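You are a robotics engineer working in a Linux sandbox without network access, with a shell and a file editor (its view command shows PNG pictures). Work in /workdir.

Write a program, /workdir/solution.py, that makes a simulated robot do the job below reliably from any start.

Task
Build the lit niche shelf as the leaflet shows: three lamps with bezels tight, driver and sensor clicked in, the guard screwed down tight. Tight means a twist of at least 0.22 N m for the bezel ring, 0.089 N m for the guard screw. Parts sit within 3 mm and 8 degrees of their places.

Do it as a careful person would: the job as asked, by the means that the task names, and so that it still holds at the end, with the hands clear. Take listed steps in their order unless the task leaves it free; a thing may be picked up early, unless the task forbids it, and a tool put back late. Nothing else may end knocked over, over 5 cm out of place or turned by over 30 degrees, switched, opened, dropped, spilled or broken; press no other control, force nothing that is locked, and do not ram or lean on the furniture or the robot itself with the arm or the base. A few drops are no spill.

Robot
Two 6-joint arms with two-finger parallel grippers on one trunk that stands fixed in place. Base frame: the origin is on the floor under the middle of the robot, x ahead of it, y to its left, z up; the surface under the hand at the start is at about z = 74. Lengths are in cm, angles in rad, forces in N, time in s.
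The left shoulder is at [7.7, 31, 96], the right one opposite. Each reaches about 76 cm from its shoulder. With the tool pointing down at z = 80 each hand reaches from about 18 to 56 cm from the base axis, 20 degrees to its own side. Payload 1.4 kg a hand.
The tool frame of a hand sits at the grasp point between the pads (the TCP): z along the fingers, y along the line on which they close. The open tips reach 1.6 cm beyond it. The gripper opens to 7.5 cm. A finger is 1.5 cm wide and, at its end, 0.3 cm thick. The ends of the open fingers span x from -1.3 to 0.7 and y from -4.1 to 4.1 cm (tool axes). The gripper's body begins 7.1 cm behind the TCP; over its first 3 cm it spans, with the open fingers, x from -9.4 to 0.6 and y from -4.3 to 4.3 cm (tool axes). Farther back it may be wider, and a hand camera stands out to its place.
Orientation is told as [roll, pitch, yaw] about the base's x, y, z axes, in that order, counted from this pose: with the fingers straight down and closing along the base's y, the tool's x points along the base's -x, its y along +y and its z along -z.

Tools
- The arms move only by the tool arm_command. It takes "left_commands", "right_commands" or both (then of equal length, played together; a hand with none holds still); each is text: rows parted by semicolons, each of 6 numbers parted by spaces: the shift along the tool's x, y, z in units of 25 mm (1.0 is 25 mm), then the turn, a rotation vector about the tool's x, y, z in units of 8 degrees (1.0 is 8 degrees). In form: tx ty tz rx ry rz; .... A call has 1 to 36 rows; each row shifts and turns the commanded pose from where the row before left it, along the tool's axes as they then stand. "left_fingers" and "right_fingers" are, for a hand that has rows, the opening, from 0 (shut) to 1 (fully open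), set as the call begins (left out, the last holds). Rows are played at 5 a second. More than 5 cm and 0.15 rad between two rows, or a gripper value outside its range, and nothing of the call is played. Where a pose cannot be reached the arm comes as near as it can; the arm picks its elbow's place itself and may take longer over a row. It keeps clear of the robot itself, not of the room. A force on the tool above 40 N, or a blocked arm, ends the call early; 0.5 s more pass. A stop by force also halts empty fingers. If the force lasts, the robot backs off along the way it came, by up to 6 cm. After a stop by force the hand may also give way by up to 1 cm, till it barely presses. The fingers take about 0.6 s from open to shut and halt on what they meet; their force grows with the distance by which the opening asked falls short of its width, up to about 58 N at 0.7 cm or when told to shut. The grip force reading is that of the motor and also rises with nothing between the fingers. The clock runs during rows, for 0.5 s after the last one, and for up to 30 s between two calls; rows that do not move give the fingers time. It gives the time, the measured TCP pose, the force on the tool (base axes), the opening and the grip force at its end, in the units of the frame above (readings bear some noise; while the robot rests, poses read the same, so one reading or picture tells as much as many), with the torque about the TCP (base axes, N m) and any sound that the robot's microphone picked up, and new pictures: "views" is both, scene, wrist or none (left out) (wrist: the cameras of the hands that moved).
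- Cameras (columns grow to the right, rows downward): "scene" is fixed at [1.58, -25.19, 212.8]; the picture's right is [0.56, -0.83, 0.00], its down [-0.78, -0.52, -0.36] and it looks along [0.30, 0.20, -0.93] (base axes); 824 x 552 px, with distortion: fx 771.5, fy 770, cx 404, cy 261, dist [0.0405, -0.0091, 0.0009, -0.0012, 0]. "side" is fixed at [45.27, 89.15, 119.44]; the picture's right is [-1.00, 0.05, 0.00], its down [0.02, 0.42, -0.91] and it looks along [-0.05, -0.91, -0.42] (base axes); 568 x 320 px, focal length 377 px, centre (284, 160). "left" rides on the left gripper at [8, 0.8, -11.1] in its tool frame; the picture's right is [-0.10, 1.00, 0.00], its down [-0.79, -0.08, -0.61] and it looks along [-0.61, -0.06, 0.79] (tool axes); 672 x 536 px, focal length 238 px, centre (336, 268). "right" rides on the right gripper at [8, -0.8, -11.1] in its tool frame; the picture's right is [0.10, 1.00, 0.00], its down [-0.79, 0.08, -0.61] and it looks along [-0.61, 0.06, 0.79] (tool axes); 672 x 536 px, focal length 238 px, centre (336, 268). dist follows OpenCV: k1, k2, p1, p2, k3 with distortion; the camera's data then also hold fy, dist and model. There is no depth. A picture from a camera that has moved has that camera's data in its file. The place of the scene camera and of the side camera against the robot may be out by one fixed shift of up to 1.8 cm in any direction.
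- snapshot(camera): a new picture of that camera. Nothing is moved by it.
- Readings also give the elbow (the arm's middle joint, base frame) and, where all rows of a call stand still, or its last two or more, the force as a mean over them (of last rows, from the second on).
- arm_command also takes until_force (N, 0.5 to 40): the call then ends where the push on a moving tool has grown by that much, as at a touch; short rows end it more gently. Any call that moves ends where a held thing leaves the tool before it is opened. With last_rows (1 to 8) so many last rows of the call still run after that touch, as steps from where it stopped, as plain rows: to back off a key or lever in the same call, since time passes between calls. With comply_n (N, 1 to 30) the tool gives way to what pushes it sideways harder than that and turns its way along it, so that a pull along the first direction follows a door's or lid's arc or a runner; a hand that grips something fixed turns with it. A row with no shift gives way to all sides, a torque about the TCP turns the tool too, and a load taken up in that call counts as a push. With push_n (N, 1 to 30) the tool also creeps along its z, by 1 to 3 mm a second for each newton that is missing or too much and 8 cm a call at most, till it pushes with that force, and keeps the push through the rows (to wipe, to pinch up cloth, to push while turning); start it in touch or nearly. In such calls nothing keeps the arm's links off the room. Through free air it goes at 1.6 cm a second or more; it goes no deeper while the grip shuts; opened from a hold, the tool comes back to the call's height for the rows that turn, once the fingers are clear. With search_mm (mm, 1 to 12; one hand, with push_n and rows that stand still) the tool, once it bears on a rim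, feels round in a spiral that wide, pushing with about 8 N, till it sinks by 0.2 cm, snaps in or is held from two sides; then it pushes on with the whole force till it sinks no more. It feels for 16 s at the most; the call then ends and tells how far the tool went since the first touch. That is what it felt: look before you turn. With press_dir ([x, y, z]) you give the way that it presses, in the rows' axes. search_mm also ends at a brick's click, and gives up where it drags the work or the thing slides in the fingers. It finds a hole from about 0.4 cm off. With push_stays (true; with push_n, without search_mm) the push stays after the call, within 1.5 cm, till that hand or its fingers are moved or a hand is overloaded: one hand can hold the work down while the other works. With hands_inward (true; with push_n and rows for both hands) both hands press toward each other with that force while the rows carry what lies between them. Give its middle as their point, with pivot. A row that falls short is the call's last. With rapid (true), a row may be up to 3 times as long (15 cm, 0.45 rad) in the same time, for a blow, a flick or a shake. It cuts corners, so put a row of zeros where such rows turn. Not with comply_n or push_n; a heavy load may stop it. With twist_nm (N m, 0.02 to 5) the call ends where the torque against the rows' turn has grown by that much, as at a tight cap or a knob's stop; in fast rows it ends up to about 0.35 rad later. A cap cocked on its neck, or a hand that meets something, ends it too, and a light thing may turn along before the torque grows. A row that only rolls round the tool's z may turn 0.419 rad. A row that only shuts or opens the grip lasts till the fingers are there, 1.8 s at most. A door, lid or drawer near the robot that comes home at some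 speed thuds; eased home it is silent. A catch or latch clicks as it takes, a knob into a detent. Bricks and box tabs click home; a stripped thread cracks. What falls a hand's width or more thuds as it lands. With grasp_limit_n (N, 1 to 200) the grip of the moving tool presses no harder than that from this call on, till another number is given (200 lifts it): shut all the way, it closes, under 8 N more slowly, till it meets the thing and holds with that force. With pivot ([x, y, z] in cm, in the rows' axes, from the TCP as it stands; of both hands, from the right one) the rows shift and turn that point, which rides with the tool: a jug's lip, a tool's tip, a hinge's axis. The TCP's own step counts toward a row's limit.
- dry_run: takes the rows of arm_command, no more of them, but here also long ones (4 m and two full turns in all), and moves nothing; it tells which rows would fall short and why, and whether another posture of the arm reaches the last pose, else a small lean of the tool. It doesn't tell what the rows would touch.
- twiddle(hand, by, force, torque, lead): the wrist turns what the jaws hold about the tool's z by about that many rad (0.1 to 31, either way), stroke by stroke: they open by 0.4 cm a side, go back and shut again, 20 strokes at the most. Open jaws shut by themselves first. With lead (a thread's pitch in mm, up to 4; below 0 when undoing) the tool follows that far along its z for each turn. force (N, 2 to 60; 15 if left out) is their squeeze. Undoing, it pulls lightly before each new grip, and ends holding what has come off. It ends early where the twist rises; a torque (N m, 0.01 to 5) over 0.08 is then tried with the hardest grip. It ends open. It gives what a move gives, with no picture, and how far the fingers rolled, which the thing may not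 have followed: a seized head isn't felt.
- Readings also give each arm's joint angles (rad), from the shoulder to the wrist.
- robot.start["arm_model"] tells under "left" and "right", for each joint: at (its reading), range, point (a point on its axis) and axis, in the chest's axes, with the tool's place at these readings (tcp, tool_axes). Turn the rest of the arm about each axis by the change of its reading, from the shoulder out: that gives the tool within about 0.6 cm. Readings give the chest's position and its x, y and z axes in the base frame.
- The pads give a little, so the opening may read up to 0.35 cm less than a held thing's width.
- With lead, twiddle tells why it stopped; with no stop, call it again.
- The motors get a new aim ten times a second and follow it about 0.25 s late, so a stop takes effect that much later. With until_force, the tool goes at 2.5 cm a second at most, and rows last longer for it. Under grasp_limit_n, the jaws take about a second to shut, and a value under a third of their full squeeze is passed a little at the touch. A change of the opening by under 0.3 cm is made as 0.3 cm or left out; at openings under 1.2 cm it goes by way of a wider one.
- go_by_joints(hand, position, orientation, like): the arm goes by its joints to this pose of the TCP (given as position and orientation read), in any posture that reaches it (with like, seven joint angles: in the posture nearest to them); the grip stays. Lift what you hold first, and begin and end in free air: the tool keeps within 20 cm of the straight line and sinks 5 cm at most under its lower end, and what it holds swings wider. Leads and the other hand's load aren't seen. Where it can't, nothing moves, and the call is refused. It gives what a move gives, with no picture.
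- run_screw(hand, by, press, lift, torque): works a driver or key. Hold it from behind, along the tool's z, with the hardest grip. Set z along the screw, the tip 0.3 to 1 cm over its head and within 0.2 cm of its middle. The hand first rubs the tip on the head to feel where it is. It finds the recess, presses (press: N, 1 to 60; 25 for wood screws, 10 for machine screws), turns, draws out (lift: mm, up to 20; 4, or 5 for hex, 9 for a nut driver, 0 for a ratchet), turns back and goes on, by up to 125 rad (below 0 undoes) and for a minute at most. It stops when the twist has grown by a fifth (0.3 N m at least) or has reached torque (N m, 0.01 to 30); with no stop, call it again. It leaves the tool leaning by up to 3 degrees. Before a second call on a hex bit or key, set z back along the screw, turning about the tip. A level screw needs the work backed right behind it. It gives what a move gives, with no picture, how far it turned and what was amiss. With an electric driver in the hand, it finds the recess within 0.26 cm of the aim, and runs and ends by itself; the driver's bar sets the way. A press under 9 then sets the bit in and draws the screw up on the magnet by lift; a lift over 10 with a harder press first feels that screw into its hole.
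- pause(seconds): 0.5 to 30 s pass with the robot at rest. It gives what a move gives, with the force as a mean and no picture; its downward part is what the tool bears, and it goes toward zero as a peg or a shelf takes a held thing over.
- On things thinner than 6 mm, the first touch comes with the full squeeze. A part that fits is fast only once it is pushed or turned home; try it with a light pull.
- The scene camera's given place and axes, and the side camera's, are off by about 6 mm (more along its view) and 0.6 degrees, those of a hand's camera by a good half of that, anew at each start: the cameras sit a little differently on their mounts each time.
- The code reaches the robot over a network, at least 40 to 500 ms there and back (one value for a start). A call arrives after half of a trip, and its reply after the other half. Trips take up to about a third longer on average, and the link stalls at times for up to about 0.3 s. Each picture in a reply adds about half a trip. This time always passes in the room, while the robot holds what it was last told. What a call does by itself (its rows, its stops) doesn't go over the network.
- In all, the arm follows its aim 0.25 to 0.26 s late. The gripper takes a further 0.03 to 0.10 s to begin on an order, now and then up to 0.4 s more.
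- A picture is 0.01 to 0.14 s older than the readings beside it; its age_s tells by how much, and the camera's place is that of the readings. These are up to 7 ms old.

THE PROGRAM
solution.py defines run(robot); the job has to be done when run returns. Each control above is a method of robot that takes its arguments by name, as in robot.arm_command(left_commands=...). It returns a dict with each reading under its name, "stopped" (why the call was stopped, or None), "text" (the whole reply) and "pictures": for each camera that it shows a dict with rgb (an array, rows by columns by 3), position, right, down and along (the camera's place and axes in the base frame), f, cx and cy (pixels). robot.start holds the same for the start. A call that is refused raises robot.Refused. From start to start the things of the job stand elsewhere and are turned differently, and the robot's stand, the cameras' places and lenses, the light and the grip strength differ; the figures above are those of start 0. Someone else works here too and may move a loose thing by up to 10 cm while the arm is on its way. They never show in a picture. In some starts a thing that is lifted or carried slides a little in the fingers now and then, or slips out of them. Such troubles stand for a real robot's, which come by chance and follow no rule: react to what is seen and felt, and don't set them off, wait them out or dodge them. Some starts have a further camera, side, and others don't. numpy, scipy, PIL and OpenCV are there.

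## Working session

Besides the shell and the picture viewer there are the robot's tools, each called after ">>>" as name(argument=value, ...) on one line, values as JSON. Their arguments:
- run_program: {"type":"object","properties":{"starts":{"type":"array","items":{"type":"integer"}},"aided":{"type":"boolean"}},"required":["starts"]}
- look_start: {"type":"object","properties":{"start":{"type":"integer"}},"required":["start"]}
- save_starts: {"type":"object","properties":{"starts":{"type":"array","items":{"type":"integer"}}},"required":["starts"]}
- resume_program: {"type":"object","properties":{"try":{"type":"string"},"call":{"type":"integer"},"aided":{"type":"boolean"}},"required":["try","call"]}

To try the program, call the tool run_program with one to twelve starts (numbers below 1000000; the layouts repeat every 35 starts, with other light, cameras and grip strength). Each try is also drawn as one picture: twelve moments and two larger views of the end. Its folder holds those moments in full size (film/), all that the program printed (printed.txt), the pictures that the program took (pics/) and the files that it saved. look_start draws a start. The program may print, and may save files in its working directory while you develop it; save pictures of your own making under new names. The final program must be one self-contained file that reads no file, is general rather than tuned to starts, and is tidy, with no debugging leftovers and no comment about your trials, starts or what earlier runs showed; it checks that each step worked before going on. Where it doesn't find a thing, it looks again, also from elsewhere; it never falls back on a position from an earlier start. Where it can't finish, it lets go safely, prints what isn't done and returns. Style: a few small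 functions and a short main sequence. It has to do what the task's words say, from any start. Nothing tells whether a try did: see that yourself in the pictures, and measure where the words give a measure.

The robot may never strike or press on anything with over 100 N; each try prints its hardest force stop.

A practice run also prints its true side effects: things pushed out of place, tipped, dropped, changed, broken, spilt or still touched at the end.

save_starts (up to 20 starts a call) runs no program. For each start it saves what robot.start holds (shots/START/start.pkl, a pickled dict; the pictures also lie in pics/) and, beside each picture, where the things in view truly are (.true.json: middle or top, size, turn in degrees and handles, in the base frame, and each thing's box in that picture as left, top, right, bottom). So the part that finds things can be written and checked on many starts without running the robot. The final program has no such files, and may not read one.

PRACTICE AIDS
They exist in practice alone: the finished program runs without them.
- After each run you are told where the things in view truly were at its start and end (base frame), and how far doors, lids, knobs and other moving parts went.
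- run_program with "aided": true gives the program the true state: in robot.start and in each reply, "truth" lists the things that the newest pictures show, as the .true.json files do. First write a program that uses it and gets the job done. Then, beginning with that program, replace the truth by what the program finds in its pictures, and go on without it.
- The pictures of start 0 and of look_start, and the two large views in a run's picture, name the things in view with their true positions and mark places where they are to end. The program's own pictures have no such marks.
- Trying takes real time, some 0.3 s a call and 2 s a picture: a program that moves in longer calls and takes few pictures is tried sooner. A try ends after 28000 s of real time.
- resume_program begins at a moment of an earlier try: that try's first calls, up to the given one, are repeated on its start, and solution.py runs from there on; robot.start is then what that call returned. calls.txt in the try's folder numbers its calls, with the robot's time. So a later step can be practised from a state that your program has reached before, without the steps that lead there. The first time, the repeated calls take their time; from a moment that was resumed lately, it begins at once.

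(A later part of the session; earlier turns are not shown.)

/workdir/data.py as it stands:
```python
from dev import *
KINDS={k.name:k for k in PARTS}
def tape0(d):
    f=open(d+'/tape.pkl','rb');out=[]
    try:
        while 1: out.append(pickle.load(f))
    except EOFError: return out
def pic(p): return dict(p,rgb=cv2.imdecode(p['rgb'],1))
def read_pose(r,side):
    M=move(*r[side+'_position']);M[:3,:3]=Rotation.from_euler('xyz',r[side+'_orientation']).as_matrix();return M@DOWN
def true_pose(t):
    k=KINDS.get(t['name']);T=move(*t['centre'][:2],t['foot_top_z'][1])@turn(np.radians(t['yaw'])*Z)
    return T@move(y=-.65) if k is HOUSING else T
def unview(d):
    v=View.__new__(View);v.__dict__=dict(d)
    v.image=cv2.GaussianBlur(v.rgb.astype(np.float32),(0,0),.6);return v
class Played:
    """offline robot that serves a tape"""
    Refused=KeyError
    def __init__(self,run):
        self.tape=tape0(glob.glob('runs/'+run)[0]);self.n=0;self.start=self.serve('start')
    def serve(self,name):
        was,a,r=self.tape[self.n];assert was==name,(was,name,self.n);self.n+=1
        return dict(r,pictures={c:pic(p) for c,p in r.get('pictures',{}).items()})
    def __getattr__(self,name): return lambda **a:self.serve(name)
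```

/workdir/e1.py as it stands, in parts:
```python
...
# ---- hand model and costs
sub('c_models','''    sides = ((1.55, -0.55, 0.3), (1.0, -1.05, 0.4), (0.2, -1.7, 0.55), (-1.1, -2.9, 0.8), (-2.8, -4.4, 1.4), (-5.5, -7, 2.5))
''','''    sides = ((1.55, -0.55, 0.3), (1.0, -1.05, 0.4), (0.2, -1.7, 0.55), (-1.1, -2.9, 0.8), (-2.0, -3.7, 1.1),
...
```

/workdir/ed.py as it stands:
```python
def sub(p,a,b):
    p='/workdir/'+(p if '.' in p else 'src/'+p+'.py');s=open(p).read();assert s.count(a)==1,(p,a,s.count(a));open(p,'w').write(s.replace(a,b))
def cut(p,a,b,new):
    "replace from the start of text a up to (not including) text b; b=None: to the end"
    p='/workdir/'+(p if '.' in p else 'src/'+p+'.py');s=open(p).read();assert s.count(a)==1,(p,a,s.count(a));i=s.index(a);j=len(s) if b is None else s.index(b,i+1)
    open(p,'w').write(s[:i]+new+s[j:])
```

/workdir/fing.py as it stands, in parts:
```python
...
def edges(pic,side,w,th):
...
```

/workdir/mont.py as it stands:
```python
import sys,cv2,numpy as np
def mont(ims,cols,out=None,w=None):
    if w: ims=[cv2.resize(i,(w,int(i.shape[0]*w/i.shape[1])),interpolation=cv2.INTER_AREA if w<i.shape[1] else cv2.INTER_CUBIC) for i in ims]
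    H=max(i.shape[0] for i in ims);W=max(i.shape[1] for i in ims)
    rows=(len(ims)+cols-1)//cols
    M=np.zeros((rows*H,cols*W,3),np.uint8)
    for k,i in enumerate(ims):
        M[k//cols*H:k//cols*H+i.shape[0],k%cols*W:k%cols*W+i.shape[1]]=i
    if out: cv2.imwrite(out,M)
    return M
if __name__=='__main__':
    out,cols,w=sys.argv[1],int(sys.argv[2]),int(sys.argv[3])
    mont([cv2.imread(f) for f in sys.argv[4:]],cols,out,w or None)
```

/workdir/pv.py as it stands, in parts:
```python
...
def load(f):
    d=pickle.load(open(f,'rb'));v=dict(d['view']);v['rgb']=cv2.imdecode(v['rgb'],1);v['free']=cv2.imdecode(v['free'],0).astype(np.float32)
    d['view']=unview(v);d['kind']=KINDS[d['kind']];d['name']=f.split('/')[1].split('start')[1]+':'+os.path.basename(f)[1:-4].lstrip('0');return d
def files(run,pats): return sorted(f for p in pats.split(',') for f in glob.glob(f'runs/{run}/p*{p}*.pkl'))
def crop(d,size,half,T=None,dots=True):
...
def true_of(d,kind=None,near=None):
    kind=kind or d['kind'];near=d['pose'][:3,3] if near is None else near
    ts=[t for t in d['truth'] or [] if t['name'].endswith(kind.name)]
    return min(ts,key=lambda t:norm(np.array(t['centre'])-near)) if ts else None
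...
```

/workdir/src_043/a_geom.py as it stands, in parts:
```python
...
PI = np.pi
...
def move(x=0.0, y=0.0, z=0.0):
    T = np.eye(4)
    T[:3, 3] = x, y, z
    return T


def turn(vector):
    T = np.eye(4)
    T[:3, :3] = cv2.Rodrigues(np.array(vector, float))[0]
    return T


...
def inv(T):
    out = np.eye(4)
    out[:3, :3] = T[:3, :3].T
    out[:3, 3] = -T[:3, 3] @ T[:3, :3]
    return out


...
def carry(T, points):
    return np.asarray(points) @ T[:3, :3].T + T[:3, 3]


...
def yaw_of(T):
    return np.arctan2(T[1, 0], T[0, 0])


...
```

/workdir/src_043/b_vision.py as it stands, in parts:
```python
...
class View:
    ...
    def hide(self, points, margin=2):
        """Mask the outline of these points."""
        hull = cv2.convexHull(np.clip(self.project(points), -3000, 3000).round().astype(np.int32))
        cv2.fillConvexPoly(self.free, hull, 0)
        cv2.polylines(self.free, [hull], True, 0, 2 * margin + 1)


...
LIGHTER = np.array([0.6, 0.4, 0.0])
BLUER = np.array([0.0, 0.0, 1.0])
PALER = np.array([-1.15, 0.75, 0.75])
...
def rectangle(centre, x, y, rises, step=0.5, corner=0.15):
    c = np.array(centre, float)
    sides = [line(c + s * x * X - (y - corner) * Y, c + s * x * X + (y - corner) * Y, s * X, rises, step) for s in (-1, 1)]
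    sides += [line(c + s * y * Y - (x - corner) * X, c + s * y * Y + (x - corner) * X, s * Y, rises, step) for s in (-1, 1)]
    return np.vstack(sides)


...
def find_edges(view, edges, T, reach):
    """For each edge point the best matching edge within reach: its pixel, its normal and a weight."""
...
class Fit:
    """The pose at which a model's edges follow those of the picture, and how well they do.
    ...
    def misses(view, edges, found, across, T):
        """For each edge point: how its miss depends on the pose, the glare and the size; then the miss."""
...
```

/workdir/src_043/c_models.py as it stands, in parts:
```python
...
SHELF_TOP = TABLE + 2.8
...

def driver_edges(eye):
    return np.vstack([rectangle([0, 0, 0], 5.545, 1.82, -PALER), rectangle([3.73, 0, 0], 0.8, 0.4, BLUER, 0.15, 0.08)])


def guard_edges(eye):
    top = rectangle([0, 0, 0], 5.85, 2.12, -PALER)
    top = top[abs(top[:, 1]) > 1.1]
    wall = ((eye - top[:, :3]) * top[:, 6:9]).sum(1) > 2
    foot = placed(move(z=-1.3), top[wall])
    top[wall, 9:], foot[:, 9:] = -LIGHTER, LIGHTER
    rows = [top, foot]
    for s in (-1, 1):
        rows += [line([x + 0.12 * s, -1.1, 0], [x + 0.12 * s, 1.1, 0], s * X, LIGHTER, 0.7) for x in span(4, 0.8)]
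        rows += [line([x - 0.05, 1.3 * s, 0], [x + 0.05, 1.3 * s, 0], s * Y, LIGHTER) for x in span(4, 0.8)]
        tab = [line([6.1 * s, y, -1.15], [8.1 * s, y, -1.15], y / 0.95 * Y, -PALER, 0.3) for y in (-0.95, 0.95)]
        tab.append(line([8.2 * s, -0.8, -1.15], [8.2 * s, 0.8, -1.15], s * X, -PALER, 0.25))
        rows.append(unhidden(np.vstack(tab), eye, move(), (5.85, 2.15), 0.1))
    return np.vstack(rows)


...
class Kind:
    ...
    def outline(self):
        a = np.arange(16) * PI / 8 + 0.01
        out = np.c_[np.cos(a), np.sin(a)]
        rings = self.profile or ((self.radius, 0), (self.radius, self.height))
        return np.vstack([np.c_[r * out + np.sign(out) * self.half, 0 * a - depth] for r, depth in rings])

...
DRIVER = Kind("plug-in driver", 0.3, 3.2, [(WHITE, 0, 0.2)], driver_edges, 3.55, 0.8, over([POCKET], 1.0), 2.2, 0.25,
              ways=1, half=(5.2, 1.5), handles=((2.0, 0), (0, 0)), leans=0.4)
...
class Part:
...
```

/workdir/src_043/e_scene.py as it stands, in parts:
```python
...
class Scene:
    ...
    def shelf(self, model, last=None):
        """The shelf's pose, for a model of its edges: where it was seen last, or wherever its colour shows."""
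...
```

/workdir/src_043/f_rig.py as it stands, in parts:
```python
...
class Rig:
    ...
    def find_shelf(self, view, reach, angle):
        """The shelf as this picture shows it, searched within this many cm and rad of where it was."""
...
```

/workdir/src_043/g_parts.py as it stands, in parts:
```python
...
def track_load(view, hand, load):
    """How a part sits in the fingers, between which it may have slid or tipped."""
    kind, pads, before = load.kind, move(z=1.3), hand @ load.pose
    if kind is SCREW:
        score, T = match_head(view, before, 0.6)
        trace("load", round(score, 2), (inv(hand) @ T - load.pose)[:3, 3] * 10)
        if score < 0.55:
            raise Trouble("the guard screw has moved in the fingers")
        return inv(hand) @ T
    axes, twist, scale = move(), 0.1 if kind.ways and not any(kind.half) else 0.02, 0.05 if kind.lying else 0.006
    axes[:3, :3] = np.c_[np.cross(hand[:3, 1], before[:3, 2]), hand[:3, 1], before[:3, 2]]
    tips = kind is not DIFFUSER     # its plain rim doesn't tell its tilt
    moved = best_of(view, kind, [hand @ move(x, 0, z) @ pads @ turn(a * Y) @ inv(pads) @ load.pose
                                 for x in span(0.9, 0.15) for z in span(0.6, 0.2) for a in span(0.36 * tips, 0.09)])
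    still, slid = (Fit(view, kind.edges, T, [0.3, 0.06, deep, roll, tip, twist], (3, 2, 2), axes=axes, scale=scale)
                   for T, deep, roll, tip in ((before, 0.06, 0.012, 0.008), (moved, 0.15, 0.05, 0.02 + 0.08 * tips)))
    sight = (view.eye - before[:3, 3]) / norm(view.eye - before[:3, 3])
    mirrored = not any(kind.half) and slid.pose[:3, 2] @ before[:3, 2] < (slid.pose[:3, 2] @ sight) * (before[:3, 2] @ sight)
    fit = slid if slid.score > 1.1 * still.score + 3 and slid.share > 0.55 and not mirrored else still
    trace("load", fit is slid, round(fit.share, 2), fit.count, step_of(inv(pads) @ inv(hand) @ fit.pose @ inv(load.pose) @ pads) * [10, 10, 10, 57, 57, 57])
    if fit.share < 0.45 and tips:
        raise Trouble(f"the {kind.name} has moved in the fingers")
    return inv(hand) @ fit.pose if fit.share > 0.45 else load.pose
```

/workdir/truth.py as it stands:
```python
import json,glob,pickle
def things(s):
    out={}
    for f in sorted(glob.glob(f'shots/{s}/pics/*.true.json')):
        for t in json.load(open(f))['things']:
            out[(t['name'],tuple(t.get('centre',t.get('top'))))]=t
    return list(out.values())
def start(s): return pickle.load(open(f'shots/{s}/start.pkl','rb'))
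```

```bash
cd /workdir; cat s.sh o.sh; nproc; free -g | head -2; df -h /workdir | tail -1
```

```text
#!/bin/bash
# s.sh runprefix [exclude regex] [width]: summary of stages and troubles
for d in $(ls -d /workdir/runs/$1* | sort -t t -k3 -n); do echo -n "-${d##*start}- "; grep -h '##\|TROUBLE\|Error\|  !' $d/out.txt | grep -v "${2:-heard: snap\|torque grew\|stops so far}" | sed 's/  */ /g; s/the commanded pose is now the measured one//; s/stopped in row [0-9]* ([a-z]* hand)://; s/hand out of reach, approached as far as the arm can/REACH/' | cut -c1-${3:-130} | awk '/ OK /{printf "%s:%s ", $3, $5; n=1; next} {if(n)print ""; n=0; print} END{if(n)print ""}' | sed 's/## //g'; done
#!/bin/bash
# o.sh run_start from to [exclude regex]: print out.txt of runs/<run>_start<n>, e.g. o.sh 036_1 48 200
d=/workdir/runs/${1%_*}_start${1#*_}; awk -v n=${2:-0} -v m=${3:-99999} '(($1+0>=n)&&($1+0<=m))||(m==99999 && !($1~/^[0-9]+$/))' $d/out.txt | grep -v "${4:-learn\|shelf 1.2\|stops so far}" | sed 's/  */ /g; s/\[ /[/g; s/ \]/]/g' | cut -c1-${5:-170}
2
               total        used        free      shared  buff/cache   available
Mem:               3           0           3           0           0           3
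/dev/vda        252G   20G   62G  24% /
```

```bash
cd /workdir && rm -f v/a.png && python3 - <<'E'
from pv import *
fs=['runs/043_start11/p0204_sight_driver.pkl','runs/043_start11/p0211_sight_driver.pkl']+files('043_start24','sight_driver')[:2]+files('043_start0','sight_driver')[:1]+files('043_start11','hover_driver')[:1]
mont([crop(load(f),420,150,dots=False) for f in fs],3,'v/a.png')
E
```

```text
(no output)
```

View /workdir/v/a.png

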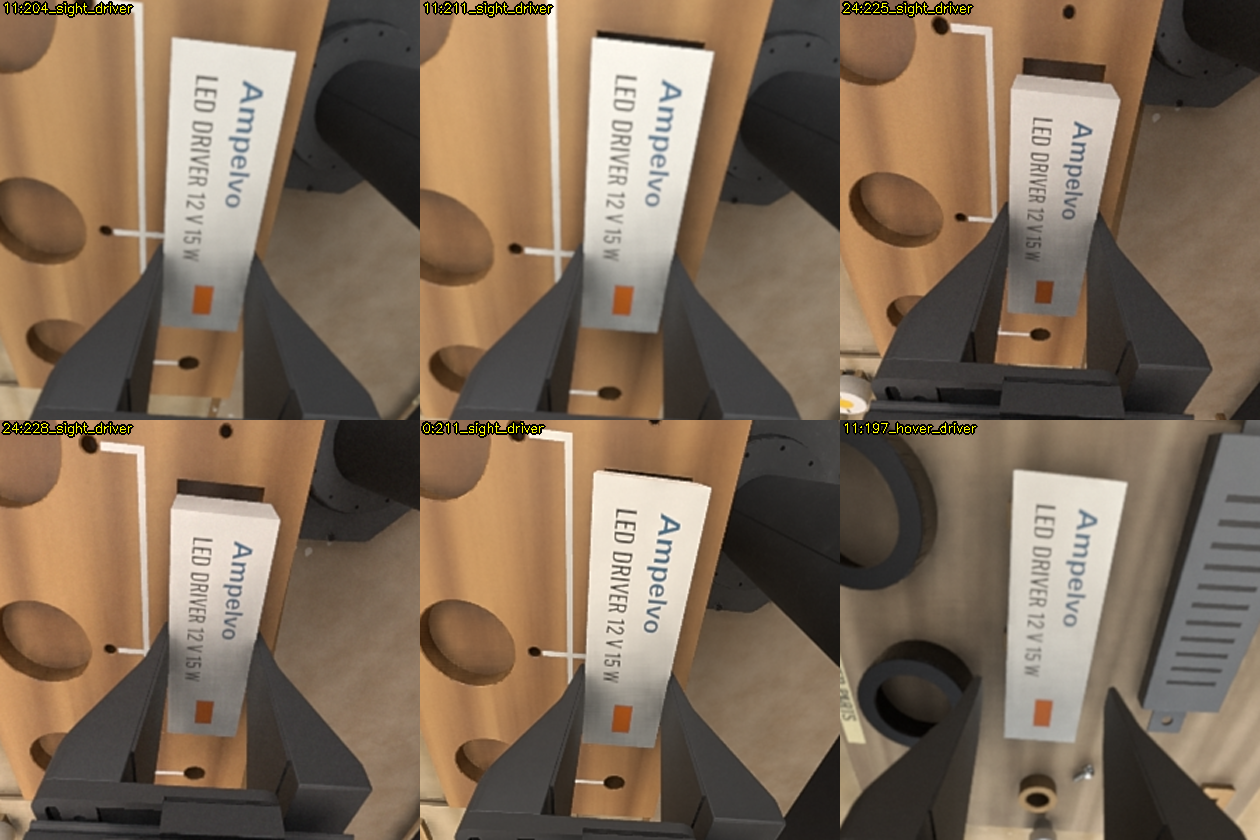

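```bash
cd /workdir && cat data.py t92.py && cat dev.py | head -30
```

```text
from dev import *
KINDS={k.name:k for k in PARTS}
def tape0(d):
    f=open(d+'/tape.pkl','rb');out=[]
    try:
        while 1: out.append(pickle.load(f))
    except EOFError: return out
def pic(p): return dict(p,rgb=cv2.imdecode(p['rgb'],1))
def read_pose(r,side):
    M=move(*r[side+'_position']);M[:3,:3]=Rotation.from_euler('xyz',r[side+'_orientation']).as_matrix();return M@DOWN
def true_pose(t):
    k=KINDS.get(t['name']);T=move(*t['centre'][:2],t['foot_top_z'][1])@turn(np.radians(t['yaw'])*Z)
    return T@move(y=-.65) if k is HOUSING else T
def unview(d):
    v=View.__new__(View);v.__dict__=dict(d)
    v.image=cv2.GaussianBlur(v.rgb.astype(np.float32),(0,0),.6);return v
class Played:
    """offline robot that serves a tape"""
    Refused=KeyError
    def __init__(self,run):
        self.tape=tape0(glob.glob('runs/'+run)[0]);self.n=0;self.start=self.serve('start')
    def serve(self,name):
        was,a,r=self.tape[self.n];assert was==name,(was,name,self.n);self.n+=1
        return dict(r,pictures={c:pic(p) for c,p in r.get('pictures',{}).items()})
    def __getattr__(self,name): return lambda **a:self.serve(name)
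from pv import *
import sys
kind=KINDS[sys.argv[1]]; H=kind.height
for run in sys.argv[2:]:
  for f in files(run,'sight_'+sys.argv[1].split()[-1]):
    d=load(f); view,hand,before=d['view'],d['hand'],d['pose']
    t=true_of(d); h=t['foot_top_z'][1]-t['foot_top_z'][0]
    axes=move(); axes[:3,:3]=np.c_[np.cross(hand[:3,1],before[:3,2]),hand[:3,1],before[:3,2]]
    out=[]
    for deep,roll,tip,sc in ((.06,.012,.008,.006),(.1,.012,.04,.006),(.15,.012,.1,.006),(.15,.012,.1,.002)):
        fit=Fit(view,kind.edges,before,[.3,.06,deep,roll,tip,.02],(4,3,2,2),axes=axes,scale=sc)
        T=fit.pose; out.append('%5.1f x%5.1f z%5.1f s%3.0f'%(np.degrees(T[2,0]),(T-before)[:3,3]@T[:3,0]*10,(T-before)[2,3]*10,fit.score))
    print(d['name'][:8].ljust(8),'true %4.1f prior %5.1f |'%(np.degrees((h-H)/2/(kind.half[0]+kind.radius)),np.degrees(before[2,0])),' | '.join(out))
# offline helpers: exec the sources
import glob,pickle,sys,json
for _f in sorted(glob.glob('/workdir/src/[a-x]_*.py')): exec(compile(open(_f).read(),_f,'exec'))
from mont import mont
from truth import things,start
np.set_printoptions(precision=3,suppress=True,linewidth=190)
def overlay(view,E,T,agrees=None,s=3,pad=12,size=None):
    u=view.project(carry(T,E[:,:3]));H,W=view.rgb.shape[:2]
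    x0,y0=np.clip(u.min(0)-pad,0,[W-20,H-20]).astype(int);x1,y1=np.clip(u.max(0)+pad,[x0+20,y0+20],[W,H]).astype(int)
    if size: s=size/max(x1-x0,y1-y0)
    im=cv2.resize(view.rgb[y0:y1,x0:x1,::-1],None,fx=s,fy=s,interpolation=cv2.INTER_CUBIC)
    for i,v in enumerate(u):
        c=(0,255,0) if agrees is None or agrees[i] else (0,0,255)
        if abs(v).max()<3000: cv2.circle(im,tuple(np.round(((v-[x0,y0]+.5)*s-.5)*16).astype(int)),14,c,-1,cv2.LINE_AA,4)
    return im
def label(im,t):
    im=np.ascontiguousarray(im);cv2.putText(im,t,(2,12),0,.42,(0,0,0),3);cv2.putText(im,t,(2,12),0,.42,(0,255,255),1);return im

LOG=[]
def trace(*a): LOG.append(a)
class Fake:
    def __init__(self,s): self.start=start(s)
```

```bash
cd /workdir && python3 - <<'E'
from ed import *
cut('c_models','def driver_edges','def guard_edges','''def driver_edges(eye):
    top = rectangle([0, 0, 0], 5.545, 1.82, -PALER)
    wall = ((eye - top[:, :3]) * top[:, 6:9]).sum(1)
    top[wall > 1, 9:] -= LIGHTER
    clear = abs(wall - 1) > 0.8     # where a side shows as a narrow strip, its two edges can't be told apart
    return np.vstack([top[clear], rectangle([3.73, 0, 0], 0.8, 0.4, BLUER, 0.15, 0.08)])


''')
E
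cat > t97.py <<'E'
# re-fit held driver/guard pictures with the present track_load; compare with the truth, relative to the shelf as the same picture shows it
from pv import *
import sys
kind=KINDS[sys.argv[1]]
class R(Rig):
    def __init__(s,shelf): s.fitted=[]; s.state=np.r_[shelf[:2,3],yaw_of(shelf)]
for run in sys.argv[2:]:
  load_pose=None
  for f in files(run,'sight_'+sys.argv[1].split()[-1]):
    d=load(f); view,hand=d['view'],d['hand']
    t=true_of(d); sh=[x for x in d['truth'] or [] if x['name']=='niche shelf']
    if not t or not sh: continue
    S=move(*sh[0]['centre'][:2],SHELF_TOP)@turn(np.radians(sh[0]['yaw'])*Z)
    n=int(d['name'].split(':')[1].split('_')[0]); key=d['name'].split(':')[0]
    if load_pose is None or key!=last[0] or n-last[1]>8: load_pose=inv(hand)@d['pose']
    last=key,n
    LOG.clear()
    try: load_pose=track_load(view,hand,Part(kind,load_pose))
    except Trouble as e: print(d['name'],e); continue
    T=hand@load_pose; v=copy(view); v.free=v.free.copy(); v.hide(carry(T,kind.outline()),4)
    seen=R(d['shelf']).find_shelf(v,1.2,.03).pose
    est=carry(inv(seen),Part(kind,T).middle); tru=carry(inv(S),t['centre'])
    h=t['foot_top_z'][1]-t['foot_top_z'][0]
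    print(d['name'][:8].ljust(8),'err mm',np.round((est-tru)*10,1),'tilt true %4.1f est %5.1f'%(np.degrees((h-kind.height)/2/(kind.half[0]+kind.radius)),np.degrees((inv(seen)@T)[2,0])),LOG[0][1:3],'eye x %.1f'%carry(inv(T),view.eye)[0])
E
python3 t97.py 'plug-in driver' '043_start*' 2>&1 | head -70
```

```text
0:211_si err mm [ 0.3  0.1 -0.4] tilt true  0.0 est  -0.3 (False, np.float64(1.0)) eye x -6.3
0:215_si err mm [0.8 0.3 0.2] tilt true -0.5 est  -1.0 (False, np.float64(1.0)) eye x -6.4
0:217_si err mm [ 0.7  0.9 -0.2] tilt true  0.0 est  -1.2 (False, np.float64(1.0)) eye x -6.4
11:204_s err mm [ 2.1 -0.  -0.5] tilt true  3.6 est   0.7 (False, np.float64(1.0)) eye x -5.9
11:208_s err mm [ 1.1  0.  -0.1] tilt true  2.1 est  -0.2 (False, np.float64(1.0)) eye x -5.8
11:211_s err mm [1.1 0.1 0.2] tilt true  2.6 est  -0.2 (False, np.float64(0.88)) eye x -5.7
11:215_s err mm [ 1.5  0.5 -0. ] tilt true  2.6 est  -0.5 (False, np.float64(0.9)) eye x -5.6
11:218_s err mm [1.9 0.2 1.2] tilt true  2.6 est  -0.5 (False, np.float64(0.84)) eye x -5.5
13:205_s err mm [ 1.6 -0.5 -0.4] tilt true  0.5 est  -0.3 (False, np.float64(1.0)) eye x -6.3
13:208_s err mm [ 1.1 -0.6 -0.9] tilt true  0.5 est  -0.7 (False, np.float64(1.0)) eye x -6.4
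13:210_s err mm [ 1.3 -0.4 -0.8] tilt true -0.5 est  -1.5 (False, np.float64(1.0)) eye x -6.4
15:209_s err mm [ 1.3  0.  -0.7] tilt true  0.5 est  -0.4 (False, np.float64(1.0)) eye x -6.5
15:211_s err mm [ 1.5  0.4 -0.9] tilt true -0.0 est  -1.0 (False, np.float64(1.0)) eye x -6.6
15:213_s err mm [ 0.9  0.2 -1. ] tilt true  0.0 est  -1.4 (False, np.float64(0.98)) eye x -6.6
19:202_s err mm [ 1.6 -0.  -1.6] tilt true  0.0 est  -0.0 (False, np.float64(1.0)) eye x -6.5
19:204_s err mm [ 1.7 -0.3 -0.9] tilt true  0.0 est  -0.9 (False, np.float64(1.0)) eye x -6.6
19:206_s err mm [ 1.6  0.5 -0.7] tilt true  1.0 est  -2.2 (False, np.float64(1.0)) eye x -6.6
20:224_s err mm [ 1.1 -0.6 -0.7] tilt true -0.0 est  -0.6 (False, np.float64(1.0)) eye x -6.5
20:228_s err mm [ 0.9 -0.5 -0.3] tilt true -0.0 est  -1.0 (False, np.float64(1.0)) eye x -6.5
20:230_s err mm [ 1.2  0.3 -0.3] tilt true  0.0 est  -1.5 (False, np.float64(1.0)) eye x -6.6
22:202_s err mm [ 1.5 -0.4 -0.6] tilt true  0.5 est  -0.4 (False, np.float64(1.0)) eye x -6.2
22:204_s err mm [ 1.6 -0.4 -0.3] tilt true  0.5 est  -0.4 (False, np.float64(0.97)) eye x -6.3
22:206_s err mm [ 1.4 -0.1 -0.9] tilt true  0.0 est  -1.2 (False, np.float64(1.0)) eye x -6.3
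24:225_s err mm [ 0.5  0.7 -0.2] tilt true  0.0 est   0.3 (True, np.float64(0.95)) eye x -8.3
24:228_s err mm [ 0.2  0.7 -0.2] tilt true  2.1 est  -2.1 (False, np.float64(0.95)) eye x -8.3
24:231_s err mm [-0.1  0.5  0.4] tilt true  1.0 est  -0.1 (False, np.float64(0.97)) eye x -8.0
24:235_s err mm [0.7 0.2 0.6] tilt true  1.0 est  -1.8 (False, np.float64(0.97)) eye x -7.9
24:238_s err mm [-0.3  0.2  1. ] tilt true  0.5 est  -1.3 (False, np.float64(0.97)) eye x -7.7
24:242_s err mm [-0.3  0.1  0.3] tilt true  0.5 est  -0.9 (False, np.float64(0.95)) eye x -7.6
24:245_s err mm [0.2 0.4 0.5] tilt true  0.0 est  -0.6 (False, np.float64(0.95)) eye x -7.4
31:239_s err mm [ 1.2  0.  -1.9] tilt true -0.0 est  -0.2 (False, np.float64(0.9)) eye x -5.7
31:243_s err mm [ 1.5  0.6 -0.2] tilt true  0.0 est  -0.2 (False, np.float64(0.94)) eye x -5.7
31:245_s err mm [ 1.4  0.8 -0.5] tilt true  0.0 est   0.3 (False, np.float64(0.97)) eye x -5.7
34:422_s err mm [ 2.2 -0.7 -0.9] tilt true  0.5 est  -0.1 (False, np.float64(1.0)) eye x -6.4
34:424_s err mm [ 2.3 -0.3 -0.8] tilt true  0.0 est  -0.6 (False, np.float64(1.0)) eye x -6.4
34:426_s err mm [ 1.7 -0.5 -1.1] tilt true  0.0 est  -1.3 (False, np.float64(1.0)) eye x -6.4
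5:205_si err mm [ 0.6 -0.2 -2.5] tilt true  0.0 est  -0.3 (False, np.float64(0.95)) eye x -6.3
5:209_si err mm [ 1.   0.7 -1.7] tilt true  0.0 est  -0.7 (False, np.float64(1.0)) eye x -6.4
5:211_si err mm [ 1.1 -0.2 -1.2] tilt true  0.0 est  -1.7 (False, np.float64(1.0)) eye x -6.5
7:209_si err mm [ 2.5 -0.3 -2. ] tilt true  0.5 est  -0.4 (False, np.float64(1.0)) eye x -6.2
7:213_si err mm [ 2.8 -0.4 -1.4] tilt true  0.5 est  -0.9 (False, np.float64(1.0)) eye x -6.2
7:215_si err mm [ 0.9  0.3 -0.8] tilt true  0.0 est  -1.1 (False, np.float64(1.0)) eye x -6.2
```

```bash
cd /workdir && python3 - <<'E'
from ed import *
cut('c_models','def driver_edges','def guard_edges','''def driver_edges(eye):
    outline = rectangle([0, 0, 0], 5.545, 1.82, -PALER)
    wall = ((eye - outline[:, :3]) * outline[:, 6:9]).sum(1)
    outline[wall > 1.8, 9:] -= LIGHTER
    outline[(wall > 0) & (wall <= 1.8), 2] = -3.2   # of a side that shows as a narrow strip, the lower edge stands out
    return np.vstack([outline, rectangle([3.73, 0, 0], 0.8, 0.4, BLUER, 0.15, 0.08)])


''')
E
python3 t97.py 'plug-in driver' '043_start*' 2>&1 | sed 's/np.float64//' | awk 'NR%1==0' | cut -c1-75 | paste - - | head -70
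```

```text
0:211_si err mm [-0.1  0.1 -0.4] tilt true  0.0 est  -0.2 (False, (1.0)) ey	0:215_si err mm [0.5 0.3 0.4] tilt true -0.5 est  -0.8 (False, (1.0)) eye x
0:217_si err mm [ 1.   0.9 -0.4] tilt true  0.0 est  -1.2 (False, (1.0)) ey	11:204_s err mm [ 1.1 -0.1  0. ] tilt true  3.6 est   0.6 (False, (0.9)) ey
11:208_s err mm [ 0.2 -0.1  0.8] tilt true  2.1 est  -0.4 (False, (0.93)) e	11:211_s err mm [-0.3  0.2  1.6] tilt true  2.6 est  -0.8 (False, (0.84)) e
11:215_s err mm [0.  0.5 1.9] tilt true  2.6 est  -1.3 (False, (0.82)) eye 	11:218_s err mm [-0.   0.3  3.6] tilt true  2.6 est  -1.6 (False, (0.81)) e
13:205_s err mm [ 1.3 -0.6 -0.3] tilt true  0.5 est  -0.2 (False, (1.0)) ey	13:208_s err mm [ 0.8 -0.7 -0.8] tilt true  0.5 est  -0.5 (False, (1.0)) ey
13:210_s err mm [ 1.6 -0.4 -0.9] tilt true -0.5 est  -1.5 (False, (1.0)) ey	15:209_s err mm [ 0.9  0.  -0.8] tilt true  0.5 est  -0.2 (False, (1.0)) ey
15:211_s err mm [ 1.   0.4 -0.8] tilt true -0.0 est  -0.8 (False, (1.0)) ey	15:213_s err mm [ 0.7  0.2 -0.9] tilt true  0.0 est  -1.2 (False, (0.94)) e
19:202_s err mm [ 1.3 -0.1 -1.5] tilt true  0.0 est   0.0 (False, (1.0)) ey	19:204_s err mm [ 1.4 -0.4 -0.7] tilt true  0.0 est  -0.7 (False, (1.0)) ey
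19:206_s err mm [ 1.5  0.5 -0.4] tilt true  1.0 est  -2.1 (False, (1.0)) ey	20:224_s err mm [ 0.8 -0.6 -0.7] tilt true -0.0 est  -0.5 (False, (1.0)) ey
20:228_s err mm [ 0.4 -0.6 -0.1] tilt true -0.0 est  -0.8 (False, (1.0)) ey	20:230_s err mm [ 1.8  0.3 -0.5] tilt true  0.0 est  -1.6 (False, (1.0)) ey
22:202_s err mm [ 1.3 -0.4 -0.5] tilt true  0.5 est  -0.4 (False, (1.0)) ey	22:204_s err mm [ 1.4 -0.4 -0.2] tilt true  0.5 est  -0.3 (False, (0.99)) e
22:206_s err mm [ 1.2 -0.1 -0.8] tilt true  0.0 est  -1.1 (False, (1.0)) ey	24:225_s err mm [ 0.5  0.7 -0.2] tilt true  0.0 est   0.3 (True, (0.95)) ey
24:228_s err mm [ 0.2  0.7 -0.2] tilt true  2.1 est  -2.1 (False, (0.95)) e	24:231_s err mm [-0.1  0.5  0.4] tilt true  1.0 est  -0.1 (False, (0.97)) e
24:235_s err mm [0.7 0.2 0.6] tilt true  1.0 est  -1.8 (False, (0.97)) eye 	24:238_s err mm [-0.3  0.2  1. ] tilt true  0.5 est  -1.3 (False, (0.97)) e
24:242_s err mm [-0.3  0.1  0.3] tilt true  0.5 est  -0.9 (False, (0.95)) e	24:245_s err mm [0.2 0.4 0.5] tilt true  0.0 est  -0.6 (False, (0.95)) eye 
31:239_s err mm [ 1.5  0.  -1.9] tilt true -0.0 est  -0.4 (False, (1.0)) ey	31:243_s err mm [ 1.8  0.6 -0.3] tilt true  0.0 est  -0.5 (False, (1.0)) ey
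31:245_s err mm [ 1.8  0.8 -0.6] tilt true  0.0 est  -0.1 (False, (1.0)) ey	34:422_s err mm [ 1.2 -0.9  0.4] tilt true  0.5 est  -0.4 (True, (1.0)) eye
34:424_s err mm [ 1.5 -0.6  0.3] tilt true  0.0 est  -0.6 (False, (1.0)) ey	34:426_s err mm [ 1.2 -0.7 -0.4] tilt true  0.0 est  -1.3 (False, (0.93)) e
5:205_si err mm [ 0.6 -0.2 -2.5] tilt true  0.0 est  -0.3 (False, (0.91)) e	5:209_si err mm [ 0.5  0.7 -1.6] tilt true  0.0 est  -0.5 (False, (0.98)) e
5:211_si err mm [ 1.  -0.2 -1.1] tilt true  0.0 est  -1.5 (False, (0.98)) e	7:209_si err mm [ 1.8 -0.3 -1.9] tilt true  0.5 est  -0.1 (False, (0.99)) e
7:213_si err mm [ 2.1 -0.4 -1.2] tilt true  0.5 est  -0.4 (False, (1.0)) ey	7:215_si err mm [ 0.6  0.3 -0.5] tilt true  0.0 est  -0.7 (False, (1.0)) ey
```

```bash
cd /workdir && cat > t98.py <<'E'
from pv import *
import sys
kind=DRIVER
class R(Rig):
    def __init__(s,shelf): s.fitted=[]; s.state=np.r_[shelf[:2,3],yaw_of(shelf)]
rows=[]
for f in files('04[23]_start*','sight_driver,check_driver'):
    d=load(f); view,hand=d['view'],d['hand']
    t=true_of(d); sh=[x for x in d['truth'] or [] if x['name']=='niche shelf']
    if not t or not sh: continue
    S=move(*sh[0]['centre'][:2],SHELF_TOP)@turn(np.radians(sh[0]['yaw'])*Z)
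    if abs(t['foot_top_z'][1]-t['foot_top_z'][0]-3.2)>.11: continue
    v=copy(view); v.free=v.free.copy(); v.hide(carry(d['pose'],kind.outline()),4)
    try: seen=R(d['shelf']).find_shelf(v,1.2,.03).pose
    except Exception: continue
    T=seen@inv(S)@move(*t['centre'][:2],t['centre'][2]+1.6)@turn(np.radians(t['yaw'])*Z)
    if (T[:3,0]@d['pose'][:3,0])<0: T=T@turn(PI*Z)
    eye=carry(inv(T),view.eye); E=kind.edges(eye)
    found,across,w,seen_=find_edges(view,E,T,4)
    r=Fit.misses(view,E,found,across,T); cm=r[:,8]/(r[:,:3]*E[:,6:9]).sum(1)
    lab=E[:,11]==1; out=[]
    for m in (~lab&(E[:,6]<-.5),~lab&(E[:,6]>.5),lab&(E[:,6]<-.5),lab&(E[:,6]>.5),~lab&(E[:,7]<-.5)&(E[:,0]<-2),~lab&(E[:,7]>.5)&(E[:,0]<-2),~lab&(E[:,7]<-.5)&(E[:,0]>3),~lab&(E[:,7]>.5)&(E[:,0]>3)):
        m=m&(w>.3); out.append(np.median(cm[m])*10 if m.sum()>1 else np.nan)
    rows.append(out+['check' in f,eye[0],T[2,3]-SHELF_TOP])
rows=np.array(rows,float); np.set_printoptions(precision=2)
print('far end, near end, label -x, label +x, sides far(2), sides near(2) [mm outward]')
for name,m in (('held high',(rows[:,8]==0)&(rows[:,10]>3.2)),('held in',(rows[:,8]==0)&(rows[:,10]<2)),('check',rows[:,8]==1)):
    print(name,m.sum(),np.nanmedian(rows[m],0),'\n   sd',np.nanstd(rows[m],0))
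E
python3 t98.py 2>&1 | tail
```

```text
  print(name,m.sum(),np.nanmedian(rows[m],0),'\n   sd',np.nanstd(rows[m],0))
numpy/lib/_nanfunctions_impl.py:2015: RuntimeWarning: Degrees of freedom <= 0 for slice.
  var = nanvar(a, axis=axis, dtype=dtype, out=out, ddof=ddof,
far end, near end, label -x, label +x, sides far(2), sides near(2) [mm outward]
held high 43 [-0.61 -0.27 -0.83  0.88  0.05 -0.22   nan -0.05  0.   -6.16  4.59] 
   sd [0.59 0.72 0.65 0.76 0.52 0.48  nan 0.32 0.   0.63 0.53]
held in 18 [-0.89 -0.79 -0.39  0.25  0.03 -0.16   nan -0.2   0.   -6.    1.21] 
   sd [0.53 0.54 0.45 0.58 0.47 0.46  nan 0.   0.   0.41 0.04]
check 42 [-0.34 -0.67 -0.55  0.35  0.06 -0.32  0.14 -0.16  1.   -4.87  1.11] 
   sd [0.71 0.62 0.6  0.64 0.5  0.41 0.47 0.46 0.   7.49 0.1 ]
```

```bash
cd /workdir && python3 - <<'E'
from ed import *
sub('c_models','rectangle([0, 0, 0], 5.545, 1.82, -PALER)','rectangle([0, 0, 0], 5.49, 1.81, -PALER)')
sub('c_models','[3.73, 0, 0]','[3.785, 0, 0]')
sub('g_parts','((before, 0.06, 0.012, 0.008), (moved','((before, 0.06, 0.012, 0.04 if any(kind.half) else 0.008), (moved')
E
python3 t97.py 'plug-in driver' '043_start*' 2>&1 | sed 's/np.float64//' | cut -c1-62 | paste - - | head -70;  python3 t97.py 'driver guard' '043_start*' 2>&1 | sed 's/np.float64//' | cut -c1-62 | paste - - | head -20
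```

```text
0:211_si err mm [-0.6  0.1 -0.1] tilt true  0.0 est   0.2 (Fal	0:215_si err mm [-0.1  0.2  0.6] tilt true -0.5 est  -0.2 (Fal
0:217_si err mm [-0.2  0.8  0.2] tilt true  0.0 est  -0.3 (Fal	11:204_s err mm [ 0.6 -0.1 -0.2] tilt true  3.6 est   2.9 (Fal
11:208_s err mm [-0.3 -0.   0.4] tilt true  2.1 est   1.7 (Fal	11:211_s err mm [-0.6  0.1  0.7] tilt true  2.6 est   2.6 (Fal
11:215_s err mm [-0.1  0.5  0.6] tilt true  2.6 est   2.0 (Fal	11:218_s err mm [0.  0.2 1.8] tilt true  2.6 est   2.8 (False,
13:205_s err mm [ 0.8 -0.6 -0.2] tilt true  0.5 est   0.3 (Fal	13:208_s err mm [ 0.1 -0.6 -0.6] tilt true  0.5 est   0.2 (Fal
13:210_s err mm [ 1.1 -0.4 -0.6] tilt true -0.5 est  -1.2 (Fal	15:209_s err mm [ 0.4  0.  -0.6] tilt true  0.5 est   0.1 (Fal
15:211_s err mm [ 0.4  0.4 -0.4] tilt true -0.0 est  -0.3 (Fal	15:213_s err mm [ 0.   0.1 -0.6] tilt true  0.0 est  -0.7 (Fal
19:202_s err mm [ 0.8 -0.1 -1.3] tilt true  0.0 est   0.4 (Fal	19:204_s err mm [ 0.8 -0.4 -0.5] tilt true  0.0 est  -0.3 (Fal
19:206_s err mm [ 0.8  0.5 -0. ] tilt true  1.0 est  -1.5 (Fal	20:224_s err mm [ 0.4 -0.6 -0.4] tilt true -0.0 est  -0.2 (Fal
20:228_s err mm [-0.2 -0.6  0.2] tilt true -0.0 est  -0.3 (Fal	20:230_s err mm [ 1.4  0.3 -0.1] tilt true  0.0 est  -1.8 (Fal
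22:202_s err mm [ 0.9 -0.4 -0.4] tilt true  0.5 est  -0.4 (Fal	22:204_s err mm [ 0.9 -0.3  0. ] tilt true  0.5 est  -0.3 (Fal
22:206_s err mm [ 0.7 -0.  -0.5] tilt true  0.0 est  -0.7 (Fal	24:225_s err mm [-0.1  0.6 -0.2] tilt true  0.0 est   0.6 (Tru
24:228_s err mm [-0.4  0.5  0.3] tilt true  2.1 est  -2.0 (Fal	24:231_s err mm [-0.4  0.4  0.5] tilt true  1.0 est   1.1 (Fal
24:235_s err mm [0.4 0.1 0.8] tilt true  1.0 est  -1.2 (False,	24:238_s err mm [-0.5  0.1  1. ] tilt true  0.5 est  -0.5 (Fal
24:242_s err mm [-0.5  0.   0.5] tilt true  0.5 est  -0.4 (Fal	24:245_s err mm [-0.   0.4  0.5] tilt true  0.0 est   0.2 (Fal
31:239_s err mm [ 1.1 -0.  -1.6] tilt true -0.0 est  -0.1 (Fal	31:243_s err mm [1.3 0.5 0.1] tilt true  0.0 est  -0.1 (False,
31:245_s err mm [ 1.1  0.7 -0.2] tilt true  0.0 est   0.4 (Fal	34:422_s err mm [ 0.5 -0.8  0.7] tilt true  0.5 est   0.4 (Tru
34:424_s err mm [ 0.8 -0.5  0.5] tilt true  0.0 est   0.1 (Fal	34:426_s err mm [ 0.4 -0.6 -0.1] tilt true  0.0 est  -0.5 (Fal
5:205_si err mm [ 0.8 -0.2 -2.4] tilt true  0.0 est  -0.6 (Fal	5:209_si err mm [ 0.   0.6 -1.3] tilt true  0.0 est  -0.3 (Fal
5:211_si err mm [ 0.3 -0.2 -0.8] tilt true  0.0 est  -0.9 (Fal	7:209_si err mm [ 1.4 -0.3 -1.6] tilt true  0.5 est   0.4 (Fal
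7:213_si err mm [ 1.5 -0.4 -0.8] tilt true  0.5 est   0.2 (Fal	7:215_si err mm [-0.1  0.4 -0.2] tilt true  0.0 est  -0.1 (Fal
0:252_si err mm [ 0.2  0.6 -2.2] tilt true  0.5 est   0.4 (Fal	0:255_si err mm [-0.5  0.5 -0.9] tilt true  0.5 est   0.0 (Fal
0:257_si err mm [-0.   0.3  0.5] tilt true -0.0 est  -0.3 (Fal	13:244_s err mm [ 0.7 -0.5 -1. ] tilt true  1.0 est   0.6 (Fal
13:248_s err mm [-1.3 -0.4  2.5] tilt true  2.4 est   1.6 (Fal	13:250_s err mm [-1.3 -0.5  1.1] tilt true -0.0 est  -0.3 (Fal
15:247_s err mm [ 0.5 -0.4 -1. ] tilt true  0.5 est   0.2 (Fal	15:250_s err mm [-0.   0.1 -0.5] tilt true -0.0 est   0.3 (Fal
15:252_s err mm [-0.1 -0.5 -0.2] tilt true -0.0 est   0.4 (Fal	19:240_s err mm [ 0.4 -0.2 -0.5] tilt true  4.4 est  -3.4 (Tru
19:243_s err mm [ 0.5 -0.5 -1. ] tilt true -0.0 est  -0.1 (Fal	19:246_s err mm [-0.3 -0.1  0.2] tilt true -0.0 est  -0.3 (Fal
20:269_s err mm [ 1.  -0.3 -0.8] tilt true  0.5 est  -0.3 (Fal	20:273_s err mm [ 0.6  0.  -0.3] tilt true  0.5 est  -0.1 (Fal
20:276_s err mm [-0.6  0.3  1.1] tilt true  5.9 est   4.4 (Tru	20:280_s err mm [-0.2 -0.   0.1] tilt true  0.5 est   0.3 (Fal
20:282_s err mm [-0.3 -0.4  1. ] tilt true -0.0 est   0.2 (Fal	22:239_s err mm [ 1.9 -0.4 -2.3] tilt true -0.0 est  -0.1 (Fal
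22:243_s err mm [ 1.3  0.3 -2.1] tilt true  0.5 est  -0.5 (Fal	22:245_s err mm [ 1.  -0.4 -0.9] tilt true  0.5 est  -0.1 (Fal
31:279_s err mm [ 0.8  0.4 -0.2] tilt true -0.0 est  -0.1 (Fal	31:283_s err mm [ 0.6  0.2 -0.8] tilt true  0.5 est   0.4 (Fal
31:285_s err mm [ 0.7  0.2 -0.1] tilt true  0.5 est   0.2 (Fal	34:461_s err mm [ 1.  -0.8 -1. ] tilt true  0.5 est   0.2 (Fal
34:464_s err mm [ 1.4 -1.  -1.5] tilt true  0.5 est   0.4 (Fal	34:466_s err mm [ 0.8 -0.1 -0.9] tilt true -0.0 est   0.2 (Fal
5:247_si err mm [ 0.4 -0.1 -1.6] tilt true -0.0 est   0.6 (Fal	5:251_si err mm [ 0.2  0.  -1.4] tilt true  0.5 est   0.0 (Fal
5:253_si err mm [ 0.5  0.3 -1. ] tilt true -0.0 est   0.2 (Fal	7:250_si err mm [ 0.4  0.6 -1.6] tilt true -0.0 est  -0.8 (Fal
7:254_si err mm [ 0.1 -0.4 -0.5] tilt true  0.5 est   0.2 (Fal	7:256_si err mm [ 0.3 -0.5 -0.5] tilt true -0.0 est  -0.4 (Fal
```

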